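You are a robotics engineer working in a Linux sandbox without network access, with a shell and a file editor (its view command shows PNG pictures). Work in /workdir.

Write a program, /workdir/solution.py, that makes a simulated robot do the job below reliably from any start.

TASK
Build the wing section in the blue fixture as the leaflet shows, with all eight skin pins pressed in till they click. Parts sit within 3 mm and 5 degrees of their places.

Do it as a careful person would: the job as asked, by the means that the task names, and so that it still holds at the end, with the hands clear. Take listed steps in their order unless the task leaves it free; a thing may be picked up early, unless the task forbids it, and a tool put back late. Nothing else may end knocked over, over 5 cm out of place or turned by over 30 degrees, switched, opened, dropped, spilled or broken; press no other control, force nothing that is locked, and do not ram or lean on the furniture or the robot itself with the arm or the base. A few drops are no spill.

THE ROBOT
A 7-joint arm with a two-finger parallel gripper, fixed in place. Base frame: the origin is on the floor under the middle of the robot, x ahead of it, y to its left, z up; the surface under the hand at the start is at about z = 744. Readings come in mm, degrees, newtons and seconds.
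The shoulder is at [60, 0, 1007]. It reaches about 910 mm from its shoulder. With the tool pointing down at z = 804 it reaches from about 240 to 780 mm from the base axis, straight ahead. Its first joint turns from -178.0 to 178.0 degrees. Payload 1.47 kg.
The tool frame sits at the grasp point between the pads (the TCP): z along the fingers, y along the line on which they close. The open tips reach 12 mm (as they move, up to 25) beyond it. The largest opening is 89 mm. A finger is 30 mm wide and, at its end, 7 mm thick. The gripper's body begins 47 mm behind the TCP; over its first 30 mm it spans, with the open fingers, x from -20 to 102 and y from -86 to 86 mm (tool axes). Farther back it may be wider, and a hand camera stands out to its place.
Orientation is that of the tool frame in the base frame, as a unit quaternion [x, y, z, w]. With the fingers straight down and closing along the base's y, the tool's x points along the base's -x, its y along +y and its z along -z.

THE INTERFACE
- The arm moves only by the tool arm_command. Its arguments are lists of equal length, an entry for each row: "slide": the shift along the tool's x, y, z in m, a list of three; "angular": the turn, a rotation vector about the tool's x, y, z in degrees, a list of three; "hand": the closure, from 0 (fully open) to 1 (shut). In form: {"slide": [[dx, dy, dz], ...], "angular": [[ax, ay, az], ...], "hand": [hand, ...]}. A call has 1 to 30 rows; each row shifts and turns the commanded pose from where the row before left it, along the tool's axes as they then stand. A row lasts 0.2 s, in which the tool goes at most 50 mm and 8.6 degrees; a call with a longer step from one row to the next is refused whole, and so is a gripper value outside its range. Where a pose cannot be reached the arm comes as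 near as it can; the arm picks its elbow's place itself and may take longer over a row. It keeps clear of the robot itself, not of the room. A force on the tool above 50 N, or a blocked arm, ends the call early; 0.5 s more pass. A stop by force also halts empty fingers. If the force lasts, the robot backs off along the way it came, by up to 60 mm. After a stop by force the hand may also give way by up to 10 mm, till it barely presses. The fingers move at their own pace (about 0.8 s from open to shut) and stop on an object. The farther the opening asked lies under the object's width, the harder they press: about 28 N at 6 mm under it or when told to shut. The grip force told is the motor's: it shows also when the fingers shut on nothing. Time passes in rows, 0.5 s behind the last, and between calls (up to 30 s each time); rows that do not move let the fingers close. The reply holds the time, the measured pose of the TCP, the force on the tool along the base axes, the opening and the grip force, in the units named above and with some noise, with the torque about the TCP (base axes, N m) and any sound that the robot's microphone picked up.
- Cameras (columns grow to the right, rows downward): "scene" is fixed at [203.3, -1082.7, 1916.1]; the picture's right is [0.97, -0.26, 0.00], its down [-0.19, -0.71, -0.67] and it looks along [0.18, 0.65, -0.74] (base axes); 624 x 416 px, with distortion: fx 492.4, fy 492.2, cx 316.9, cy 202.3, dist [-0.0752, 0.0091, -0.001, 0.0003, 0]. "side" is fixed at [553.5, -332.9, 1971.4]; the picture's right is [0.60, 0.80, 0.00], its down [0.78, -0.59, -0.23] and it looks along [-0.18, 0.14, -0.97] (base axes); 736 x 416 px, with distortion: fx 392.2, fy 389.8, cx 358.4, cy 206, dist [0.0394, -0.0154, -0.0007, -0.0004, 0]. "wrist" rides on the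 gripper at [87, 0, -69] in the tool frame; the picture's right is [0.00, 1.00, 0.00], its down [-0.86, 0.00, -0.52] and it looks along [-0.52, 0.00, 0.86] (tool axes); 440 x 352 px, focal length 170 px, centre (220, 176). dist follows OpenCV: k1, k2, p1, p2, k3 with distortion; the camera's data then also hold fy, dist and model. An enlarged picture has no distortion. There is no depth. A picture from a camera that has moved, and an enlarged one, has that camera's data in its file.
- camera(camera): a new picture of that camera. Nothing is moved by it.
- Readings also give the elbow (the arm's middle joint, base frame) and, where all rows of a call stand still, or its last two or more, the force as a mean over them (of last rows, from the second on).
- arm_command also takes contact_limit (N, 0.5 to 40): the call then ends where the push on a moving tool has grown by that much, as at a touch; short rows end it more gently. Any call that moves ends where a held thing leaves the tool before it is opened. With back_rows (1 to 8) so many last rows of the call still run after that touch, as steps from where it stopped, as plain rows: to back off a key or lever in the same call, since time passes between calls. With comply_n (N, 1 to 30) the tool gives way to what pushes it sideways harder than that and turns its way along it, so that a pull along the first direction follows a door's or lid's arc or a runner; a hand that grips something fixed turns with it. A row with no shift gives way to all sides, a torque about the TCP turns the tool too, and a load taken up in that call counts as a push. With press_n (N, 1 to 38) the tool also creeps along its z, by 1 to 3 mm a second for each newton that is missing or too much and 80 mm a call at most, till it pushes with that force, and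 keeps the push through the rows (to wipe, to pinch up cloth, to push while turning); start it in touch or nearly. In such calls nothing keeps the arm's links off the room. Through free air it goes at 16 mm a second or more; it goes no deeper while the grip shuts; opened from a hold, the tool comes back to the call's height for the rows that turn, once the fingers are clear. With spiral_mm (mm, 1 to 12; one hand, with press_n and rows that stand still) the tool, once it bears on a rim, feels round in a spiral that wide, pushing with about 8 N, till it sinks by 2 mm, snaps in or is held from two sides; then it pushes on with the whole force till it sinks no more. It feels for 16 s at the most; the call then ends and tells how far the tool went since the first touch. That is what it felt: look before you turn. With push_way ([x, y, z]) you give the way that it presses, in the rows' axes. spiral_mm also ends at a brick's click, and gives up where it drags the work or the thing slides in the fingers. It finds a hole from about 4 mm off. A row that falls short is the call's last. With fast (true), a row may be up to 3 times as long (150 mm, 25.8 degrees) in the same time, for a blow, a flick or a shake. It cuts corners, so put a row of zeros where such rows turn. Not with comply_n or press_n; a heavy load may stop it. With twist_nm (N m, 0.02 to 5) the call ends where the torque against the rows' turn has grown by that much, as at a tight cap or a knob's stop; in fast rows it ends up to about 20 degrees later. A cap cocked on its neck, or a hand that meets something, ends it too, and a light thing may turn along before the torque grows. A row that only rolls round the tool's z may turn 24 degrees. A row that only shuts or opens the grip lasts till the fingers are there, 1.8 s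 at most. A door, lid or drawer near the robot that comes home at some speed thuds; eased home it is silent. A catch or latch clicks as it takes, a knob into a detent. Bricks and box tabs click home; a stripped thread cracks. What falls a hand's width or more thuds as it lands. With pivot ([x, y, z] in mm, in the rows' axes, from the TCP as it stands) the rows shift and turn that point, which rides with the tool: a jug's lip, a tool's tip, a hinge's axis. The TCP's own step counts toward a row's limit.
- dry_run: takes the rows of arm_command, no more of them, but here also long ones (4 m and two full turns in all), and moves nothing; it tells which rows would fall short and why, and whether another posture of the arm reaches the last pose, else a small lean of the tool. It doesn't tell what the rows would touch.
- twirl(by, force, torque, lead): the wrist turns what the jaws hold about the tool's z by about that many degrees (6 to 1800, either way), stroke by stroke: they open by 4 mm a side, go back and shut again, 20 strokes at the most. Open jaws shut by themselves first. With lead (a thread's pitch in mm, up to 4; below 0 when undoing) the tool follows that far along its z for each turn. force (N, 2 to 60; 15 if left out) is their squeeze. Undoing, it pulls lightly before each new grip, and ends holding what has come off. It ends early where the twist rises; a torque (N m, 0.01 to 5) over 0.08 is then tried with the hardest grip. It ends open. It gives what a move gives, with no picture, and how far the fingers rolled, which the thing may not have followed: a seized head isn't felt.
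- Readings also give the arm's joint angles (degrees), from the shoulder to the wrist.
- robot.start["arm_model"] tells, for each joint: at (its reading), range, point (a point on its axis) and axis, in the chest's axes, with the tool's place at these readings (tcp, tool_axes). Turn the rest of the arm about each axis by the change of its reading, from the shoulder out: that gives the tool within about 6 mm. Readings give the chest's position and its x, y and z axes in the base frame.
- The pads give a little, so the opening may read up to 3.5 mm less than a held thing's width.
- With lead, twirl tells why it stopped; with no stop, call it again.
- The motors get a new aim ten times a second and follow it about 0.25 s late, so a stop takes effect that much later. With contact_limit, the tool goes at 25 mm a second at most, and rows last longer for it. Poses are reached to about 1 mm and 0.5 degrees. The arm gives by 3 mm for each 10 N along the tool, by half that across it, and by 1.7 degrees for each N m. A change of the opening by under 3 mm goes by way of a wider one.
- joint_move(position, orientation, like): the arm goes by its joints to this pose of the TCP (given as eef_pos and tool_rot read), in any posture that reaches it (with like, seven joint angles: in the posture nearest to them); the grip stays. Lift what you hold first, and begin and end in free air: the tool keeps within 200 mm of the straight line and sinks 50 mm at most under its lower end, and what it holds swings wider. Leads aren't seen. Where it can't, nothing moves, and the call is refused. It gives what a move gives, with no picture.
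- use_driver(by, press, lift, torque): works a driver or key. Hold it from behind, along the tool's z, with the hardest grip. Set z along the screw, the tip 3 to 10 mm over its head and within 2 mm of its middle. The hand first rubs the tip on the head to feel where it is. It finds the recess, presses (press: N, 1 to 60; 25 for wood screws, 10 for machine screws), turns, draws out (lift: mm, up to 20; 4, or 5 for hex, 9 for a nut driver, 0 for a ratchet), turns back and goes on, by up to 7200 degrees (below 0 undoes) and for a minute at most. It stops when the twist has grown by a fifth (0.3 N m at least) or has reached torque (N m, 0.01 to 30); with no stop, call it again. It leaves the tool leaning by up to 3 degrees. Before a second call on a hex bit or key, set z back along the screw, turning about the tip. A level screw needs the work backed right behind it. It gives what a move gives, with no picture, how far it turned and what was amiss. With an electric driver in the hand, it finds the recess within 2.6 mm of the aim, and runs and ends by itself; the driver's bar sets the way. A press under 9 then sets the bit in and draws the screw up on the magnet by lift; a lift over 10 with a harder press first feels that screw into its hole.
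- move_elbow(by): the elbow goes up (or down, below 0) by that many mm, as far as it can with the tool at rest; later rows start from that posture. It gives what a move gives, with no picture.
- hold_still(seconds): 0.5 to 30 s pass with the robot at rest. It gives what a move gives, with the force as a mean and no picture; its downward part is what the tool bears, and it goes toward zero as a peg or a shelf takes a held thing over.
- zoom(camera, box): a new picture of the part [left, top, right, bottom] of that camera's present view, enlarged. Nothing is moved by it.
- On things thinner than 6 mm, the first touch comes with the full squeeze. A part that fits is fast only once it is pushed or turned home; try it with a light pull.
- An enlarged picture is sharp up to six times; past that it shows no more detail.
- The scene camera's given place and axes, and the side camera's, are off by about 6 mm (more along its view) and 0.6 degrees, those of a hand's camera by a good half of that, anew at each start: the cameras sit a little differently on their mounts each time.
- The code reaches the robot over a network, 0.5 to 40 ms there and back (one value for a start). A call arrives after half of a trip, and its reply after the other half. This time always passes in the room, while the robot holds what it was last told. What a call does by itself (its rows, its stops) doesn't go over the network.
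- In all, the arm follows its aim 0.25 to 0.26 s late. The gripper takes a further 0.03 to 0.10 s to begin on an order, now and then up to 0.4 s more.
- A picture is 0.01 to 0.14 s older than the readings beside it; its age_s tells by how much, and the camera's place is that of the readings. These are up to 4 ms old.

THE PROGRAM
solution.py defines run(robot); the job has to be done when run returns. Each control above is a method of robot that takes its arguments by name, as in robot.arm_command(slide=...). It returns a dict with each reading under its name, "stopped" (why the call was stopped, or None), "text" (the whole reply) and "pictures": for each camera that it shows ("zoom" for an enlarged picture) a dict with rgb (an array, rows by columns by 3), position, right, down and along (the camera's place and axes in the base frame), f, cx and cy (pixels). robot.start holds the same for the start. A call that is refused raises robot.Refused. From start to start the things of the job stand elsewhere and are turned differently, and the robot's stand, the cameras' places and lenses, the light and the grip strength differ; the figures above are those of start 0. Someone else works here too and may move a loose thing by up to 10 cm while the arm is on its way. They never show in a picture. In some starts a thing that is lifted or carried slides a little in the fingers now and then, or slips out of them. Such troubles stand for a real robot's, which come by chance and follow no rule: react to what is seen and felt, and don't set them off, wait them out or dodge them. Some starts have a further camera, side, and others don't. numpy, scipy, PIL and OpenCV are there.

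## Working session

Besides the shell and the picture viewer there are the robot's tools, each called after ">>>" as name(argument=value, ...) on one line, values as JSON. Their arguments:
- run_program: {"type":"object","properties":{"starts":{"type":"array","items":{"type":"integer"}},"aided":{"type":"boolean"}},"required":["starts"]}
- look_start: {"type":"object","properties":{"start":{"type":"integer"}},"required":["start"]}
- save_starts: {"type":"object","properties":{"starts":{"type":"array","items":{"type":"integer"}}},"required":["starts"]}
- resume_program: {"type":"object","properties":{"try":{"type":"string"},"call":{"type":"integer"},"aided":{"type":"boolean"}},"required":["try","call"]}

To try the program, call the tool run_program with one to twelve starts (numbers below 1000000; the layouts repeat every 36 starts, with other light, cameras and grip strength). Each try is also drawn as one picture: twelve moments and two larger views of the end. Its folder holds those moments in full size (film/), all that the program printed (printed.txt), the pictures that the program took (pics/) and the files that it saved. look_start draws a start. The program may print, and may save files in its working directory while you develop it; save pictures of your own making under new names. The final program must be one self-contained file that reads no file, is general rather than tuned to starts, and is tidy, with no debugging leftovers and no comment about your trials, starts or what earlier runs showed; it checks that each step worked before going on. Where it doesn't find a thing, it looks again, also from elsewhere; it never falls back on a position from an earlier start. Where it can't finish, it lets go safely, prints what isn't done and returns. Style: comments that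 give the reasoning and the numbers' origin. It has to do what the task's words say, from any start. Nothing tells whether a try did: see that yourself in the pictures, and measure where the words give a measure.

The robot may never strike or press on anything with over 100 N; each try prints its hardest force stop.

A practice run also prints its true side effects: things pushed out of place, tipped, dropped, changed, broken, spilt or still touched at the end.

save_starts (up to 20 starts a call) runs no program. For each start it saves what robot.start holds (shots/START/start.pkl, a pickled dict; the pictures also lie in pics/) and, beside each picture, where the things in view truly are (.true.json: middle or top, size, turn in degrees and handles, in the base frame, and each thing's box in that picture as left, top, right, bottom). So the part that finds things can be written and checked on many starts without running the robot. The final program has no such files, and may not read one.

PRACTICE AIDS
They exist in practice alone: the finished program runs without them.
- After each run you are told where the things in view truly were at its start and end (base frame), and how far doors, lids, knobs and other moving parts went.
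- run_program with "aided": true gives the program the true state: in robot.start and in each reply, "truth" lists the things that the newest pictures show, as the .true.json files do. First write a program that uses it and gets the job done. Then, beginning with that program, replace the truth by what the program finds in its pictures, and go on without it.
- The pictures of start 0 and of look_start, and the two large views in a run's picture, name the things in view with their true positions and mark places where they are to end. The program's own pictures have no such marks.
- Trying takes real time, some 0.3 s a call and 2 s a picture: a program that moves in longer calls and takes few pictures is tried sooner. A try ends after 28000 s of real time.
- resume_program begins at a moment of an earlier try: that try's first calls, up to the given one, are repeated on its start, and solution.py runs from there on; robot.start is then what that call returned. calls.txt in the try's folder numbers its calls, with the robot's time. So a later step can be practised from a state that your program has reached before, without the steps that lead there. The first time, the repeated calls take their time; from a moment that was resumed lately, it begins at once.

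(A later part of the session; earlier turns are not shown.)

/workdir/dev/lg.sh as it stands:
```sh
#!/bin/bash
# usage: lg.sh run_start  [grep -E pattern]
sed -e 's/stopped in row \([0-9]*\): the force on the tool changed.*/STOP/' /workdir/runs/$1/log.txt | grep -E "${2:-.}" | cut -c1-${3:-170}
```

>>> run_program(starts=[224,260,221,193,196,198,199,226], aided=true)

```text
start 224: the program ran to its end; ended at 226 s after 178 calls; force stops 0; side effects: none; picture: runs/025_start224/film.png
truly, at the start (base frame, mm): wing rib middle [402.0, 288.0, 773.0], turned -90.0 degrees; wing rib middle [402.0, 254.0, 773.0], turned -90.0 degrees; wing rib middle [402.0, 220.0, 773.0], turned -90.0 degrees; wing rib middle [402.0, 186.0, 773.0], turned -90.0 degrees; wing rib middle [402.0, 152.0, 773.0], turned -90.0 degrees; wing spar middle [444.0, -225.0, 758.0], turned -4.0 degrees; stringer middle [577.0, 332.0, 746.0], turned -3.0 degrees; wing spar middle [719.0, -468.0, 758.0], turned -88.0 degrees; stringer middle [391.0, 445.0, 746.0], turned 13.0 degrees; skin panel middle [389.0, -353.0, 754.0], turned -5.0 degrees; skin pin middle [274.0, -502.0, 771.0], turned 0.0 degrees; skin pin middle [310.0, -502.0, 771.0], turned 0.0 degrees; skin pin middle [346.0, -502.0, 771.0], turned 0.0 degrees; skin pin middle [382.0, -502.0, 771.0], turned 0.0 degrees; skin pin middle [418.0, -502.0, 771.0], turned 0.0 degrees; skin pin middle [454.0, -502.0, 771.0], turned 0.0 degrees
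truly, at the end (base frame, mm): wing rib middle [412.0, 51.0, 777.0], turned -90.0 degrees; wing rib middle [412.0, 3.0, 777.0], turned -90.0 degrees; wing rib middle [412.0, -45.0, 777.0], turned -90.0 degrees; wing rib middle [412.0, -93.0, 777.0], turned -90.0 degrees; wing rib middle [412.0, -141.0, 777.0], turned -90.0 degrees; wing spar middle [460.0, -44.0, 784.0], turned -90.0 degrees; stringer middle [577.0, 332.0, 746.0], turned -3.0 degrees; wing spar middle [737.0, -465.0, 747.0], turned -91.0 degrees; stringer middle [391.0, 445.0, 746.0], turned 13.0 degrees; skin panel middle [389.0, -353.0, 754.0], turned -5.0 degrees; skin pin middle [274.0, -502.0, 771.0], turned 0.0 degrees; skin pin middle [310.0, -502.0, 771.0], turned 0.0 degrees; skin pin middle [346.0, -502.0, 771.0], turned 0.0 degrees; skin pin middle [382.0, -502.0, 771.0], turned 0.0 degrees; skin pin middle [418.0, -502.0, 771.0], turned 0.0 degrees; skin pin middle [454.0, -502.0, 771.0], turned 0.0 degrees
Trying again: the spar slipped out of the fingers
Stopping: there is no way to take the next spar
Not in place: 1 x spar, 2 x stringer, 1 x skin, 8 x pin

start 260: the program ran to its end; ended at 1024 s after 776 calls; force stops 0; side effects: none; picture: runs/025_start260/film.png
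truly, at the start (base frame, mm): wing rib middle [402.0, 288.0, 773.0], turned -90.0 degrees; wing rib middle [402.0, 254.0, 773.0], turned -90.0 degrees; wing rib middle [402.0, 220.0, 773.0], turned -90.0 degrees; wing rib middle [402.0, 186.0, 773.0], turned -90.0 degrees; wing rib middle [402.0, 152.0, 773.0], turned -90.0 degrees; wing spar middle [444.0, -225.0, 758.0], turned -4.0 degrees; stringer middle [577.0, 332.0, 746.0], turned -3.0 degrees; wing spar middle [719.0, -468.0, 758.0], turned -88.0 degrees; stringer middle [391.0, 445.0, 746.0], turned 13.0 degrees; skin panel middle [389.0, -353.0, 754.0], turned -5.0 degrees; skin pin middle [274.0, -502.0, 771.0], turned 0.0 degrees; skin pin middle [310.0, -502.0, 771.0], turned 0.0 degrees; skin pin middle [346.0, -502.0, 771.0], turned 0.0 degrees; skin pin middle [382.0, -502.0, 771.0], turned 0.0 degrees; skin pin middle [418.0, -502.0, 771.0], turned 0.0 degrees; skin pin middle [454.0, -502.0, 771.0], turned 0.0 degrees
truly, at the end (base frame, mm): wing rib middle [412.0, 51.0, 777.0], turned -90.0 degrees; wing rib middle [412.0, 3.0, 777.0], turned -90.0 degrees; wing rib middle [412.0, -45.0, 777.0], turned -90.0 degrees; wing rib middle [412.0, -93.0, 777.0], turned -90.0 degrees; wing rib middle [413.0, -141.0, 777.0], turned -90.0 degrees; wing spar middle [460.0, -45.0, 784.0], turned -90.0 degrees; stringer middle [420.0, -45.0, 796.0], turned -90.0 degrees; wing spar middle [340.0, -45.0, 784.0], turned -90.0 degrees; stringer middle [380.0, -45.0, 796.0], turned -90.0 degrees; skin panel middle [400.0, -45.0, 817.0], turned 90.0 degrees; skin pin middle [340.0, -69.0, 817.0], turned 45.0 degrees; skin pin middle [460.0, -69.0, 817.0], turned 44.0 degrees; skin pin middle [340.0,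 -21.0, 817.0], turned 45.0 degrees; skin pin middle [460.0, -117.0, 817.0], turned 2.0 degrees; skin pin middle [340.0, -117.0, 817.0], turned 5.0 degrees; skin pin middle [460.0, -21.0, 817.0], turned 78.0 degrees
Trying again: the spar slipped out of the fingers
Trying again: the fingers shut to 0.0 mm, not on the skin
Trying again: the pin slipped out of the fingers
Trying again: injected drop: still held
The wing section is built and all eight pins are home.

start 221: the program ran to its end; ended at 812 s after 640 calls; force stops 1, the hardest at 50 N; side effects: none; picture: runs/025_start221/film.png
truly, at the start (base frame, mm): wing rib middle [552.0, 388.0, 773.0], turned -90.0 degrees; wing rib middle [552.0, 354.0, 773.0], turned -90.0 degrees; wing rib middle [552.0, 320.0, 773.0], turned -90.0 degrees; wing rib middle [552.0, 286.0, 773.0], turned -90.0 degrees; wing rib middle [552.0, 252.0, 773.0], turned -90.0 degrees; wing spar middle [570.0, -141.0, 758.0], turned 0.0 degrees; stringer middle [548.0, 421.0, 746.0], turned 2.0 degrees; wing spar middle [494.0, -191.0, 758.0], turned -174.0 degrees; stringer middle [688.0, 507.0, 746.0], turned 176.0 degrees; skin panel middle [523.0, -304.0, 754.0], turned -1.0 degrees; skin pin middle [424.0, -402.0, 771.0], turned 0.0 degrees; skin pin middle [460.0, -402.0, 771.0], turned 0.0 degrees; skin pin middle [496.0, -402.0, 771.0], turned 0.0 degrees; skin pin middle [532.0, -402.0, 771.0], turned 0.0 degrees; skin pin middle [568.0, -402.0, 771.0], turned 0.0 degrees; skin pin middle [604.0, -402.0, 771.0], turned 0.0 degrees
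truly, at the end (base frame, mm): wing rib middle [563.0, 151.0, 777.0], turned -90.0 degrees; wing rib middle [563.0, 103.0, 777.0], turned -90.0 degrees; wing rib middle [563.0, 55.0, 777.0], turned -90.0 degrees; wing rib middle [562.0, 7.0, 777.0], turned -90.0 degrees; wing rib middle [562.0, -41.0, 777.0], turned -90.0 degrees; wing spar middle [490.0, 55.0, 784.0], turned 90.0 degrees; stringer middle [530.0, 55.0, 796.0], turned 90.0 degrees; wing spar middle [610.0, 55.0, 784.0], turned -90.0 degrees; stringer middle [570.0, 56.0, 796.0], turned 90.0 degrees; skin panel middle [550.0, 55.0, 817.0], turned 90.0 degrees; skin pin middle [610.0, 79.0, 817.0], turned 45.0 degrees; skin pin middle [610.0, 127.0, 817.0], turned 45.0 degrees; skin pin middle [490.0, 127.0, 817.0], turned 45.0 degrees; skin pin middle [490.0, 79.0, 817.0], turned 45.0 degrees; skin pin middle [610.0, 31.0, 817.0], turned 0.0 degrees; skin pin middle [490.0, 31.0, 817.0], turned 45.0 degrees
Trying again: the stringer slipped out of the fingers
Trying again: the pin slipped out of the fingers
Trying again: the pin slipped out of the fingers
The wing section is built and all eight pins are home.

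start 193: the program ran to its end; ended at 617 s after 491 calls; force stops 0; side effects: none; picture: runs/025_start193/film.png
truly, at the start (base frame, mm): wing rib middle [502.0, 438.0, 773.0], turned -90.0 degrees; wing rib middle [502.0, 404.0, 773.0], turned -90.0 degrees; wing rib middle [502.0, 370.0, 773.0], turned -90.0 degrees; wing rib middle [502.0, 336.0, 773.0], turned -90.0 degrees; wing rib middle [502.0, 302.0, 773.0], turned -90.0 degrees; wing spar middle [560.0, -74.0, 758.0], turned 12.0 degrees; stringer middle [486.0, 484.0, 746.0], turned 0.0 degrees; wing spar middle [500.0, -129.0, 758.0], turned 0.0 degrees; stringer middle [438.0, 565.0, 746.0], turned 154.0 degrees; skin panel middle [522.0, -239.0, 754.0], turned 4.0 degrees; skin pin middle [374.0, -352.0, 771.0], turned 0.0 degrees; skin pin middle [410.0, -352.0, 771.0], turned 0.0 degrees; skin pin middle [446.0, -352.0, 771.0], turned 0.0 degrees; skin pin middle [482.0, -352.0, 771.0], turned 0.0 degrees; skin pin middle [518.0, -352.0, 771.0], turned 0.0 degrees; skin pin middle [554.0, -352.0, 771.0], turned 0.0 degrees
truly, at the end (base frame, mm): wing rib middle [512.0, 201.0, 777.0], turned -90.0 degrees; wing rib middle [512.0, 153.0, 777.0], turned -90.0 degrees; wing rib middle [512.0, 105.0, 777.0], turned -90.0 degrees; wing rib middle [512.0, 57.0, 777.0], turned -90.0 degrees; wing rib middle [512.0, 9.0, 777.0], turned -90.0 degrees; wing spar middle [440.0, 105.0, 784.0], turned 90.0 degrees; stringer middle [520.0, 105.0, 796.0], turned 90.0 degrees; wing spar middle [560.0, 105.0, 784.0], turned 90.0 degrees; stringer middle [480.0, 105.0, 796.0], turned -90.0 degrees; skin panel middle [500.0, 105.0, 817.0], turned 90.0 degrees; skin pin middle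 [560.0, 129.0, 817.0], turned 45.0 degrees; skin pin middle [560.0, 177.0, 817.0], turned 109.0 degrees; skin pin middle [440.0, 177.0, 817.0], turned 90.0 degrees; skin pin middle [440.0, 129.0, 817.0], turned 45.0 degrees; skin pin middle [560.0, 81.0, 817.0], turned -44.0 degrees; skin pin middle [440.0, 81.0, 817.0], turned 45.0 degrees
Trying again: the pin slipped out of the fingers
Trying again: the pin slipped out of the fingers
The wing section is built and all eight pins are home.

start 196: the program ran to its end; ended at 672 s after 534 calls; force stops 0; side effects: none; picture: runs/025_start196/film.png
truly, at the start (base frame, mm): wing rib middle [452.0, 238.0, 773.0], turned -90.0 degrees; wing rib middle [452.0, 204.0, 773.0], turned -90.0 degrees; wing rib middle [452.0, 170.0, 773.0], turned -90.0 degrees; wing rib middle [452.0, 136.0, 773.0], turned -90.0 degrees; wing rib middle [452.0, 102.0, 773.0], turned -90.0 degrees; wing spar middle [402.0, -273.0, 758.0], turned -10.0 degrees; stringer middle [519.0, 303.0, 746.0], turned -10.0 degrees; wing spar middle [394.0, -331.0, 758.0], turned 3.0 degrees; stringer middle [461.0, 400.0, 746.0], turned 159.0 degrees; skin panel middle [483.0, -441.0, 754.0], turned 4.0 degrees; skin pin middle [324.0, -552.0, 771.0], turned 0.0 degrees; skin pin middle [360.0, -552.0, 771.0], turned 0.0 degrees; skin pin middle [396.0, -552.0, 771.0], turned 0.0 degrees; skin pin middle [432.0, -552.0, 771.0], turned 0.0 degrees; skin pin middle [468.0, -552.0, 771.0], turned 0.0 degrees; skin pin middle [504.0, -552.0, 771.0], turned 0.0 degrees
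truly, at the end (base frame, mm): wing rib middle [463.0, 1.0, 777.0], turned -90.0 degrees; wing rib middle [463.0, -47.0, 777.0], turned -90.0 degrees; wing rib middle [463.0, -95.0, 777.0], turned -90.0 degrees; wing rib middle [463.0, -143.0, 777.0], turned -90.0 degrees; wing rib middle [463.0, -191.0, 777.0], turned -90.0 degrees; wing spar middle [391.0, -95.0, 784.0], turned -90.0 degrees; stringer middle [471.0, -95.0, 796.0], turned -90.0 degrees; wing spar middle [510.0, -95.0, 784.0], turned -90.0 degrees; stringer middle [431.0, -94.0, 796.0], turned 90.0 degrees; skin panel middle [450.0, -95.0, 817.0], turned -90.0 degrees; skin pin middle [510.0, -71.0, 817.0], turned 45.0 degrees; skin pin middle [391.0, -71.0, 817.0], turned 0.0 degrees; skin pin middle [511.0, -167.0, 817.0], turned 41.0 degrees; skin pin middle [390.0, -23.0, 817.0], turned -10.0 degrees; skin pin middle [510.0, -23.0, 817.0], turned 45.0 degrees; skin pin middle [511.0, -119.0, 817.0], turned 45.0 degrees
Trying again: the pin slipped out of the fingers
Trying again: injected drop: still held
The wing section is built and all eight pins are home.

start 198: the program ran to its end; ended at 753 s after 583 calls; force stops 0; side effects: none; picture: runs/025_start198/film.png
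truly, at the start (base frame, mm): wing rib middle [402.0, 338.0, 773.0], turned -90.0 degrees; wing rib middle [402.0, 304.0, 773.0], turned -90.0 degrees; wing rib middle [402.0, 270.0, 773.0], turned -90.0 degrees; wing rib middle [402.0, 236.0, 773.0], turned -90.0 degrees; wing rib middle [402.0, 202.0, 773.0], turned -90.0 degrees; wing spar middle [368.0, -171.0, 758.0], turned 7.0 degrees; stringer middle [446.0, 402.0, 746.0], turned -4.0 degrees; wing spar middle [418.0, -240.0, 758.0], turned 0.0 degrees; stringer middle [504.0, 478.0, 746.0], turned -19.0 degrees; skin panel middle [404.0, -351.0, 754.0], turned -3.0 degrees; skin pin middle [274.0, -452.0, 771.0], turned 0.0 degrees; skin pin middle [310.0, -452.0, 771.0], turned 0.0 degrees; skin pin middle [346.0, -452.0, 771.0], turned 0.0 degrees; skin pin middle [382.0, -452.0, 771.0], turned 0.0 degrees; skin pin middle [418.0, -452.0, 771.0], turned 0.0 degrees; skin pin middle [454.0, -452.0, 771.0], turned 0.0 degrees
truly, at the end (base frame, mm): wing rib middle [412.0, 101.0, 777.0], turned -90.0 degrees; wing rib middle [412.0, 53.0, 777.0], turned -90.0 degrees; wing rib middle [412.0, 5.0, 777.0], turned -90.0 degrees; wing rib middle [413.0, -43.0, 777.0], turned -90.0 degrees; wing rib middle [413.0, -91.0, 777.0], turned -90.0 degrees; wing spar middle [340.0, 5.0, 784.0], turned -90.0 degrees; stringer middle [420.0, 5.0, 796.0], turned 90.0 degrees; wing spar middle [460.0, 5.0, 784.0], turned 90.0 degrees; stringer middle [380.0, 5.0, 796.0], turned 90.0 degrees; skin panel middle [400.0, 5.0, 817.0], turned 90.0 degrees; skin pin middle [340.0, -67.0, 817.0], turned 45.0 degrees; skin pin middle [460.0, -67.0, 817.0], turned 45.0 degrees; skin pin middle [340.0, -19.0, 817.0], turned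 45.0 degrees; skin pin middle [460.0, -19.0, 817.0], turned 45.0 degrees; skin pin middle [340.0, 29.0, 817.0], turned 46.0 degrees; skin pin middle [460.0, 29.0, 817.0], turned 45.0 degrees
Trying again: the pin slipped out of the fingers
Trying again: the pin slipped out of the fingers
The wing section is built and all eight pins are home.

start 199: the program ran to its end; ended at 801 s after 632 calls; force stops 0; side effects: none; picture: runs/025_start199/film.png
truly, at the start (base frame, mm): wing rib middle [452.0, 388.0, 773.0], turned -90.0 degrees; wing rib middle [452.0, 354.0, 773.0], turned -90.0 degrees; wing rib middle [452.0, 320.0, 773.0], turned -90.0 degrees; wing rib middle [452.0, 286.0, 773.0], turned -90.0 degrees; wing rib middle [454.0, 252.0, 773.0], turned -90.0 degrees; wing spar middle [509.0, -113.0, 758.0], turned 3.0 degrees; stringer middle [506.0, 425.0, 746.0], turned 0.0 degrees; wing spar middle [472.0, -166.0, 758.0], turned -3.0 degrees; stringer middle [462.0, 525.0, 746.0], turned -7.0 degrees; skin panel middle [432.0, -289.0, 754.0], turned -5.0 degrees; skin pin middle [324.0, -402.0, 771.0], turned 0.0 degrees; skin pin middle [360.0, -402.0, 771.0], turned 0.0 degrees; skin pin middle [396.0, -402.0, 771.0], turned 0.0 degrees; skin pin middle [432.0, -402.0, 771.0], turned 0.0 degrees; skin pin middle [468.0, -402.0, 771.0], turned 0.0 degrees; skin pin middle [504.0, -402.0, 771.0], turned 0.0 degrees
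truly, at the end (base frame, mm): wing rib middle [463.0, 151.0, 777.0], turned -90.0 degrees; wing rib middle [463.0, 103.0, 777.0], turned -90.0 degrees; wing rib middle [462.0, 55.0, 777.0], turned -90.0 degrees; wing rib middle [462.0, 7.0, 777.0], turned -90.0 degrees; wing rib middle [462.0, -41.0, 777.0], turned -90.0 degrees; wing spar middle [390.0, 55.0, 784.0], turned 90.0 degrees; stringer middle [430.0, 55.0, 796.0], turned -90.0 degrees; wing spar middle [510.0, 55.0, 784.0], turned 90.0 degrees; stringer middle [470.0, 55.0, 796.0], turned 90.0 degrees; skin panel middle [450.0, 55.0, 817.0], turned 90.0 degrees; skin pin middle [390.0, -17.0, 817.0], turned 45.0 degrees; skin pin middle [510.0, -17.0, 817.0], turned 45.0 degrees; skin pin middle [510.0, 31.0, 817.0], turned 45.0 degrees; skin pin middle [390.0, 127.0, 817.0], turned 45.0 degrees; skin pin middle [510.0, 127.0, 817.0], turned -15.0 degrees; skin pin middle [510.0, 79.0, 817.0], turned 136.0 degrees
Trying again: the pin slipped out of the fingers
Trying again: the pin slipped out of the fingers
The wing section is built and all eight pins are home.

start 226: the program ran to its end; ended at 873 s after 681 calls; force stops 0; side effects: none; picture: runs/025_start226/film.png
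truly, at the start (base frame, mm): wing rib middle [452.0, 438.0, 773.0], turned -90.0 degrees; wing rib middle [452.0, 404.0, 773.0], turned -90.0 degrees; wing rib middle [452.0, 370.0, 773.0], turned -90.0 degrees; wing rib middle [452.0, 336.0, 773.0], turned -90.0 degrees; wing rib middle [452.0, 302.0, 773.0], turned -90.0 degrees; wing spar middle [423.0, -96.0, 758.0], turned 1.0 degrees; stringer middle [487.0, 521.0, 746.0], turned 3.0 degrees; wing spar middle [600.0, 15.0, 758.0], turned -91.0 degrees; stringer middle [476.0, 635.0, 746.0], turned -174.0 degrees; skin panel middle [422.0, -242.0, 754.0], turned -1.0 degrees; skin pin middle [324.0, -352.0, 771.0], turned 0.0 degrees; skin pin middle [360.0, -352.0, 771.0], turned 0.0 degrees; skin pin middle [396.0, -352.0, 771.0], turned 0.0 degrees; skin pin middle [432.0, -352.0, 771.0], turned 0.0 degrees; skin pin middle [468.0, -352.0, 771.0], turned 0.0 degrees; skin pin middle [504.0, -352.0, 771.0], turned 0.0 degrees
truly, at the end (base frame, mm): wing rib middle [462.0, 201.0, 777.0], turned -90.0 degrees; wing rib middle [462.0, 153.0, 777.0], turned -90.0 degrees; wing rib middle [462.0, 105.0, 777.0], turned -90.0 degrees; wing rib middle [462.0, 57.0, 777.0], turned -90.0 degrees; wing rib middle [463.0, 9.0, 777.0], turned -90.0 degrees; wing spar middle [510.0, 105.0, 784.0], turned 90.0 degrees; stringer middle [470.0, 106.0, 796.0], turned 90.0 degrees; wing spar middle [390.0, 105.0, 784.0], turned 90.0 degrees; stringer middle [430.0, 106.0, 796.0], turned -90.0 degrees; skin panel middle [450.0, 105.0, 817.0], turned 90.0 degrees; skin pin middle [390.0, 81.0, 817.0], turned 45.0 degrees; skin pin middle [390.0, 129.0, 817.0], turned 45.0 degrees; skin pin middle [510.0, 177.0, 817.0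], turned -74.0 degrees; skin pin middle [390.0, 177.0, 817.0], turned 66.0 degrees; skin pin middle [510.0, 129.0, 817.0], turned 45.0 degrees; skin pin middle [510.0, 81.0, 817.0], turned 45.0 degrees
Trying again: the stringer slipped out of the fingers
Trying again: the stringer does not sit in its place
Trying again: the pin slipped out of the fingers
Trying again: the pin slipped out of the fingers
Trying again: the pin does not sit in its place
The wing section is built and all eight pins are home.
```

```bash
cd /workdir; export OMP_NUM_THREADS=1 OPENBLAS_NUM_THREADS=1; dev/lg.sh 025_start221 "." 170 | grep -v "blob\|flat\|truth" | grep -B7 -A6 "force on the tool passed"; echo; dev/lg.sh 025_start226 "." 150 | grep -v "blob\|flat" | grep -B11 -A2 "does not sit"; for s in 260 224; do dev/lg.sh 025_start$s "hunt spar|ASIDE spar|DROP far" 150; done
```

```text
518.1 grasped 11.60 0.3 0.1 0.2 -1.53 0. 0.42 -0. -0.12 0. 
518.1 hold -0.12 0.27 0.07 0.02 -0. -0.03 0.80
520.1 glide 17.65 88.25 0. 346.28
526.9 hold 0.15 0.06 0.14 -0.03 0.14 0.02 0.65
530.8 hold -0.12 -0.07 -0.09 -0. 0.04 0.01 0.65
530.8 in 0, 0 -0.07 -0.11 4.85 -0.11 0.13 0.14 short 0.64 -1.5 -0.1 0.6 True
537.0 seated pin 0.19 -0.04 4.11 0.62 -0.21 -0. 0.80
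542.4  TEXT 'heard: snap', 'stopped in row 9: the force on the tool passed its limit at 50 N the readings are from after the stop ; the commanded pose is now the measured
542.4 press 2.18 -1.75 4.1 0.33 0.49 -0.08 0.2 -0.2 1.4 True
545.8 seated pin 0.15 -0.28 -0.19 0.59 -0.91 -0. 0.83
545.8 plan pin 54. -457. 8  grip 0. 0. 30  z -0. -0. -1  w 12 roll 0 slant 0 open 26 cost 0.05
545.8 route 2 52.25
551.3 hover pin 0.15 -0.01 -0. 0.38 0.17 -0. 0.82
556.5 grasped 11.50 -0.8 0.2 0.2 -0.19 -0. -0.33 -0. 0.18 0. 

290.2  truth-est 3.86 0.24 5.91 -90.00 3
290.2 in 0, 0 0.3 -0.57 -0.81 -0.09 -1.32 0. short 0 -0.8 1.1 4.8 False
296.6 seated stringer 0.2 -0.16 5.72 0.11 -2.64 -0.09 0.92
296.6  truth-est 3.84 -0.15 0.28 -90.00 3
301.2 press 0.65 0.07 -0.81 0. 0.16 -0.1 0.7 -0.2 -0.2 True
304.0 seated stringer 0.79 0.42 3.95 -0.35 -3.45 -0.07 0.87
304.0  truth-est 3.35 -0.74 2.03 -90.00 3
308.4 press -0.03 0.32 -1.75 0. 0.16 -0.07 0. -0.6 1.1 True
311.2  scanned 3.84 1.22 -2.51 0.16 0.04 0.03 0.86 0.89
311.2 seated stringer 4.71 1.44 1.99 -0.19 -3.14 0.06 0.89
311.2  truth-est -0.46 -1.77 4.21 -90.00 3
311.2 SETBACK the stringer does not sit in its place
329.9 hunt stringer -19.51 4.19 49.77 -0.03 -0.05 1. 0.93
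329.9  truth-est -0.15 0.16 0.43 -90.00 3
--
793.5  scanned -2.07 0.01 1.48 -0. -1.16 0. 0.50 0.54
793.5 hold -2.16 -0.12 1.48 0. -1.15 0. 0.54
793.5  truth-est 36.67 30.62 -64.1 45.00 0
798.7 push -0.33 0.2 2.9 -0.14 -0. 0.02 -0.6 -0.1 -0.5 True
800.2 push -0.2 0.12 2.81 0.1 0.4 0.04 -0.8 0.1 0.2 True
800.2 hold 0.13 -0.03 0.12 -0.01 0.03 0. 0.47
800.2  truth-est 34.25 33.64 -1.79 44.00 1
800.2 in 0, 0 -0.11 0.07 2.65 0.08 0.38 0.04 short 0 -0.8 0.1 0.2 True
805.7  scanned -2.66 -0.96 -13.91 -0.07 4.95 -0.15 0.27 0.60
805.7 seated pin -2.59 -0.58 -14.14 1.49 4.91 -0.07 0.60
805.7  truth-est 34.38 35.06 16.97 44.00 1
805.7 SETBACK the pin does not sit in its place
825.4 hunt pin -56.46 -71.75 60.91 0.31 0.01 0.95 0.79
825.4  truth-est -3.22 47.84 -8.08 44.00 1
192.9 DROP far spar
223.4 hunt spar 316.85 -416.52 -4.95 1. -0.02 0. 0.82
223.4 ASIDE spar 317. -417. -5  grip 9. -22. 54  z 0.2 0.6 0.7 w 0 roll 0 slant 50 open 0 cost 15.34 drag 259. -401. -5  
263.8 hunt spar 277.15 -401.53 -4.95 0.99 -0.15 -0. 0.83
263.8 ASIDE spar 277. -402. -5  grip 15. -24. 56  z 0.2 0.8 0.5 w 0 roll 0 slant 35 open 0 cost 16.40 drag 251. -387. -5  
302.3 hunt spar 264.58 -396.95 -4.95 0.98 -0.18 0. 0.84
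302.3 ASIDE spar 265. -397. -5  grip 14. -24. 56  z 0.2 0.8 0.5 w 0 roll 0 slant 35 open 0 cost 19.40 drag 239. -382. -5  
340.1 hunt spar 252.39 -391.54 -4.95 0.98 -0.21 0. 0.86
340.1 ASIDE spar 252. -392. -5  grip -58. -23. 18  z 0.4 0.9 -0. w 36 roll 0 slant 25 open 50 cost 7.48 carry -0. 159. 17  
391.6 hunt spar -0.59 160.09 -12. 0. -0. 1  0.90
187.7 DROP far spar
218.6 hunt spar 319.34 -419.42 -4.95 1. -0.01 -0. 0.79
```

```bash
cd /workdir; ls; ls src dev; wc -l src/*; cat dev/build.sh; cat dev/ed.py
```

```text
dev
old
pics
runs
shots
solution.py
src
start0
dev:
a2.py
aided.py
ba.py
base.py
bias.py
build.sh
c1.py
c2.py
c3.py
cal.pkl
cal.py
collect.py
devtools.py
ed.py
f1.py
f2.py
f3.py
f4.py
f5.py
f6.py
f7.py
f8.py
h2.py
h3.py
h4.py
h5.py
holds.py
hunts.py
l1.py
l2.py
l3.py
l4.py
last.py
lg.sh
lib.py
m1.py
m2.py
m3.py
m4.py
mc.py
nat.py
nb.py
rh.py
scores.py
sheet.py
slides.py
t1.py
t2.py
t3.py
t4.py
t5.py
t6.py
t7.py
t8.py
t9.py
tools.py
u1.py
u10.py
u11.py
u2.py
u3.py
u4.py
u5.py
u6.py
u7.py
u9.py
x_mix.py
x_poke.py
x_rib.py
x_ribs.py
x_spar.py

src:
00_head.py
10_geometry.py
20_models.py
30_vision.py
40_arm.py
50_scene.py
60_job.py
    16 src/00_head.py
   154 src/10_geometry.py
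   256 src/20_models.py
   347 src/30_vision.py
   123 src/40_arm.py
   340 src/50_scene.py
   642 src/60_job.py
  1878 total
#!/bin/bash
cd /workdir
if [ "$1" = final ]; then for f in src/*.py; do cat $f; echo; echo; done | grep -v '#DEV' | python3 -c "
import sys,re; s=sys.stdin.read(); sys.stdout.write(re.sub(r'\n{4,}','\n\n\n',s).rstrip()+'\n')" > solution.py
else for f in src/*.py dev/devtools.py $1; do cat $f; echo; echo; done > solution.py; fi
python3 -c "import time;t=time.time();import solution;print('ok',round(time.time()-t,1))"; wc -l solution.py
def sub(f,a,b):
    f='/workdir/src/'+{'g':'10_geometry','m':'20_models','v':'30_vision','a':'40_arm','s':'50_scene','j':'60_job','h':'00_head'}[f]+'.py'
    s=open(f).read(); assert s.count(a)==1,(s.count(a),f,a); open(f,'w').write(s.replace(a,b))
```

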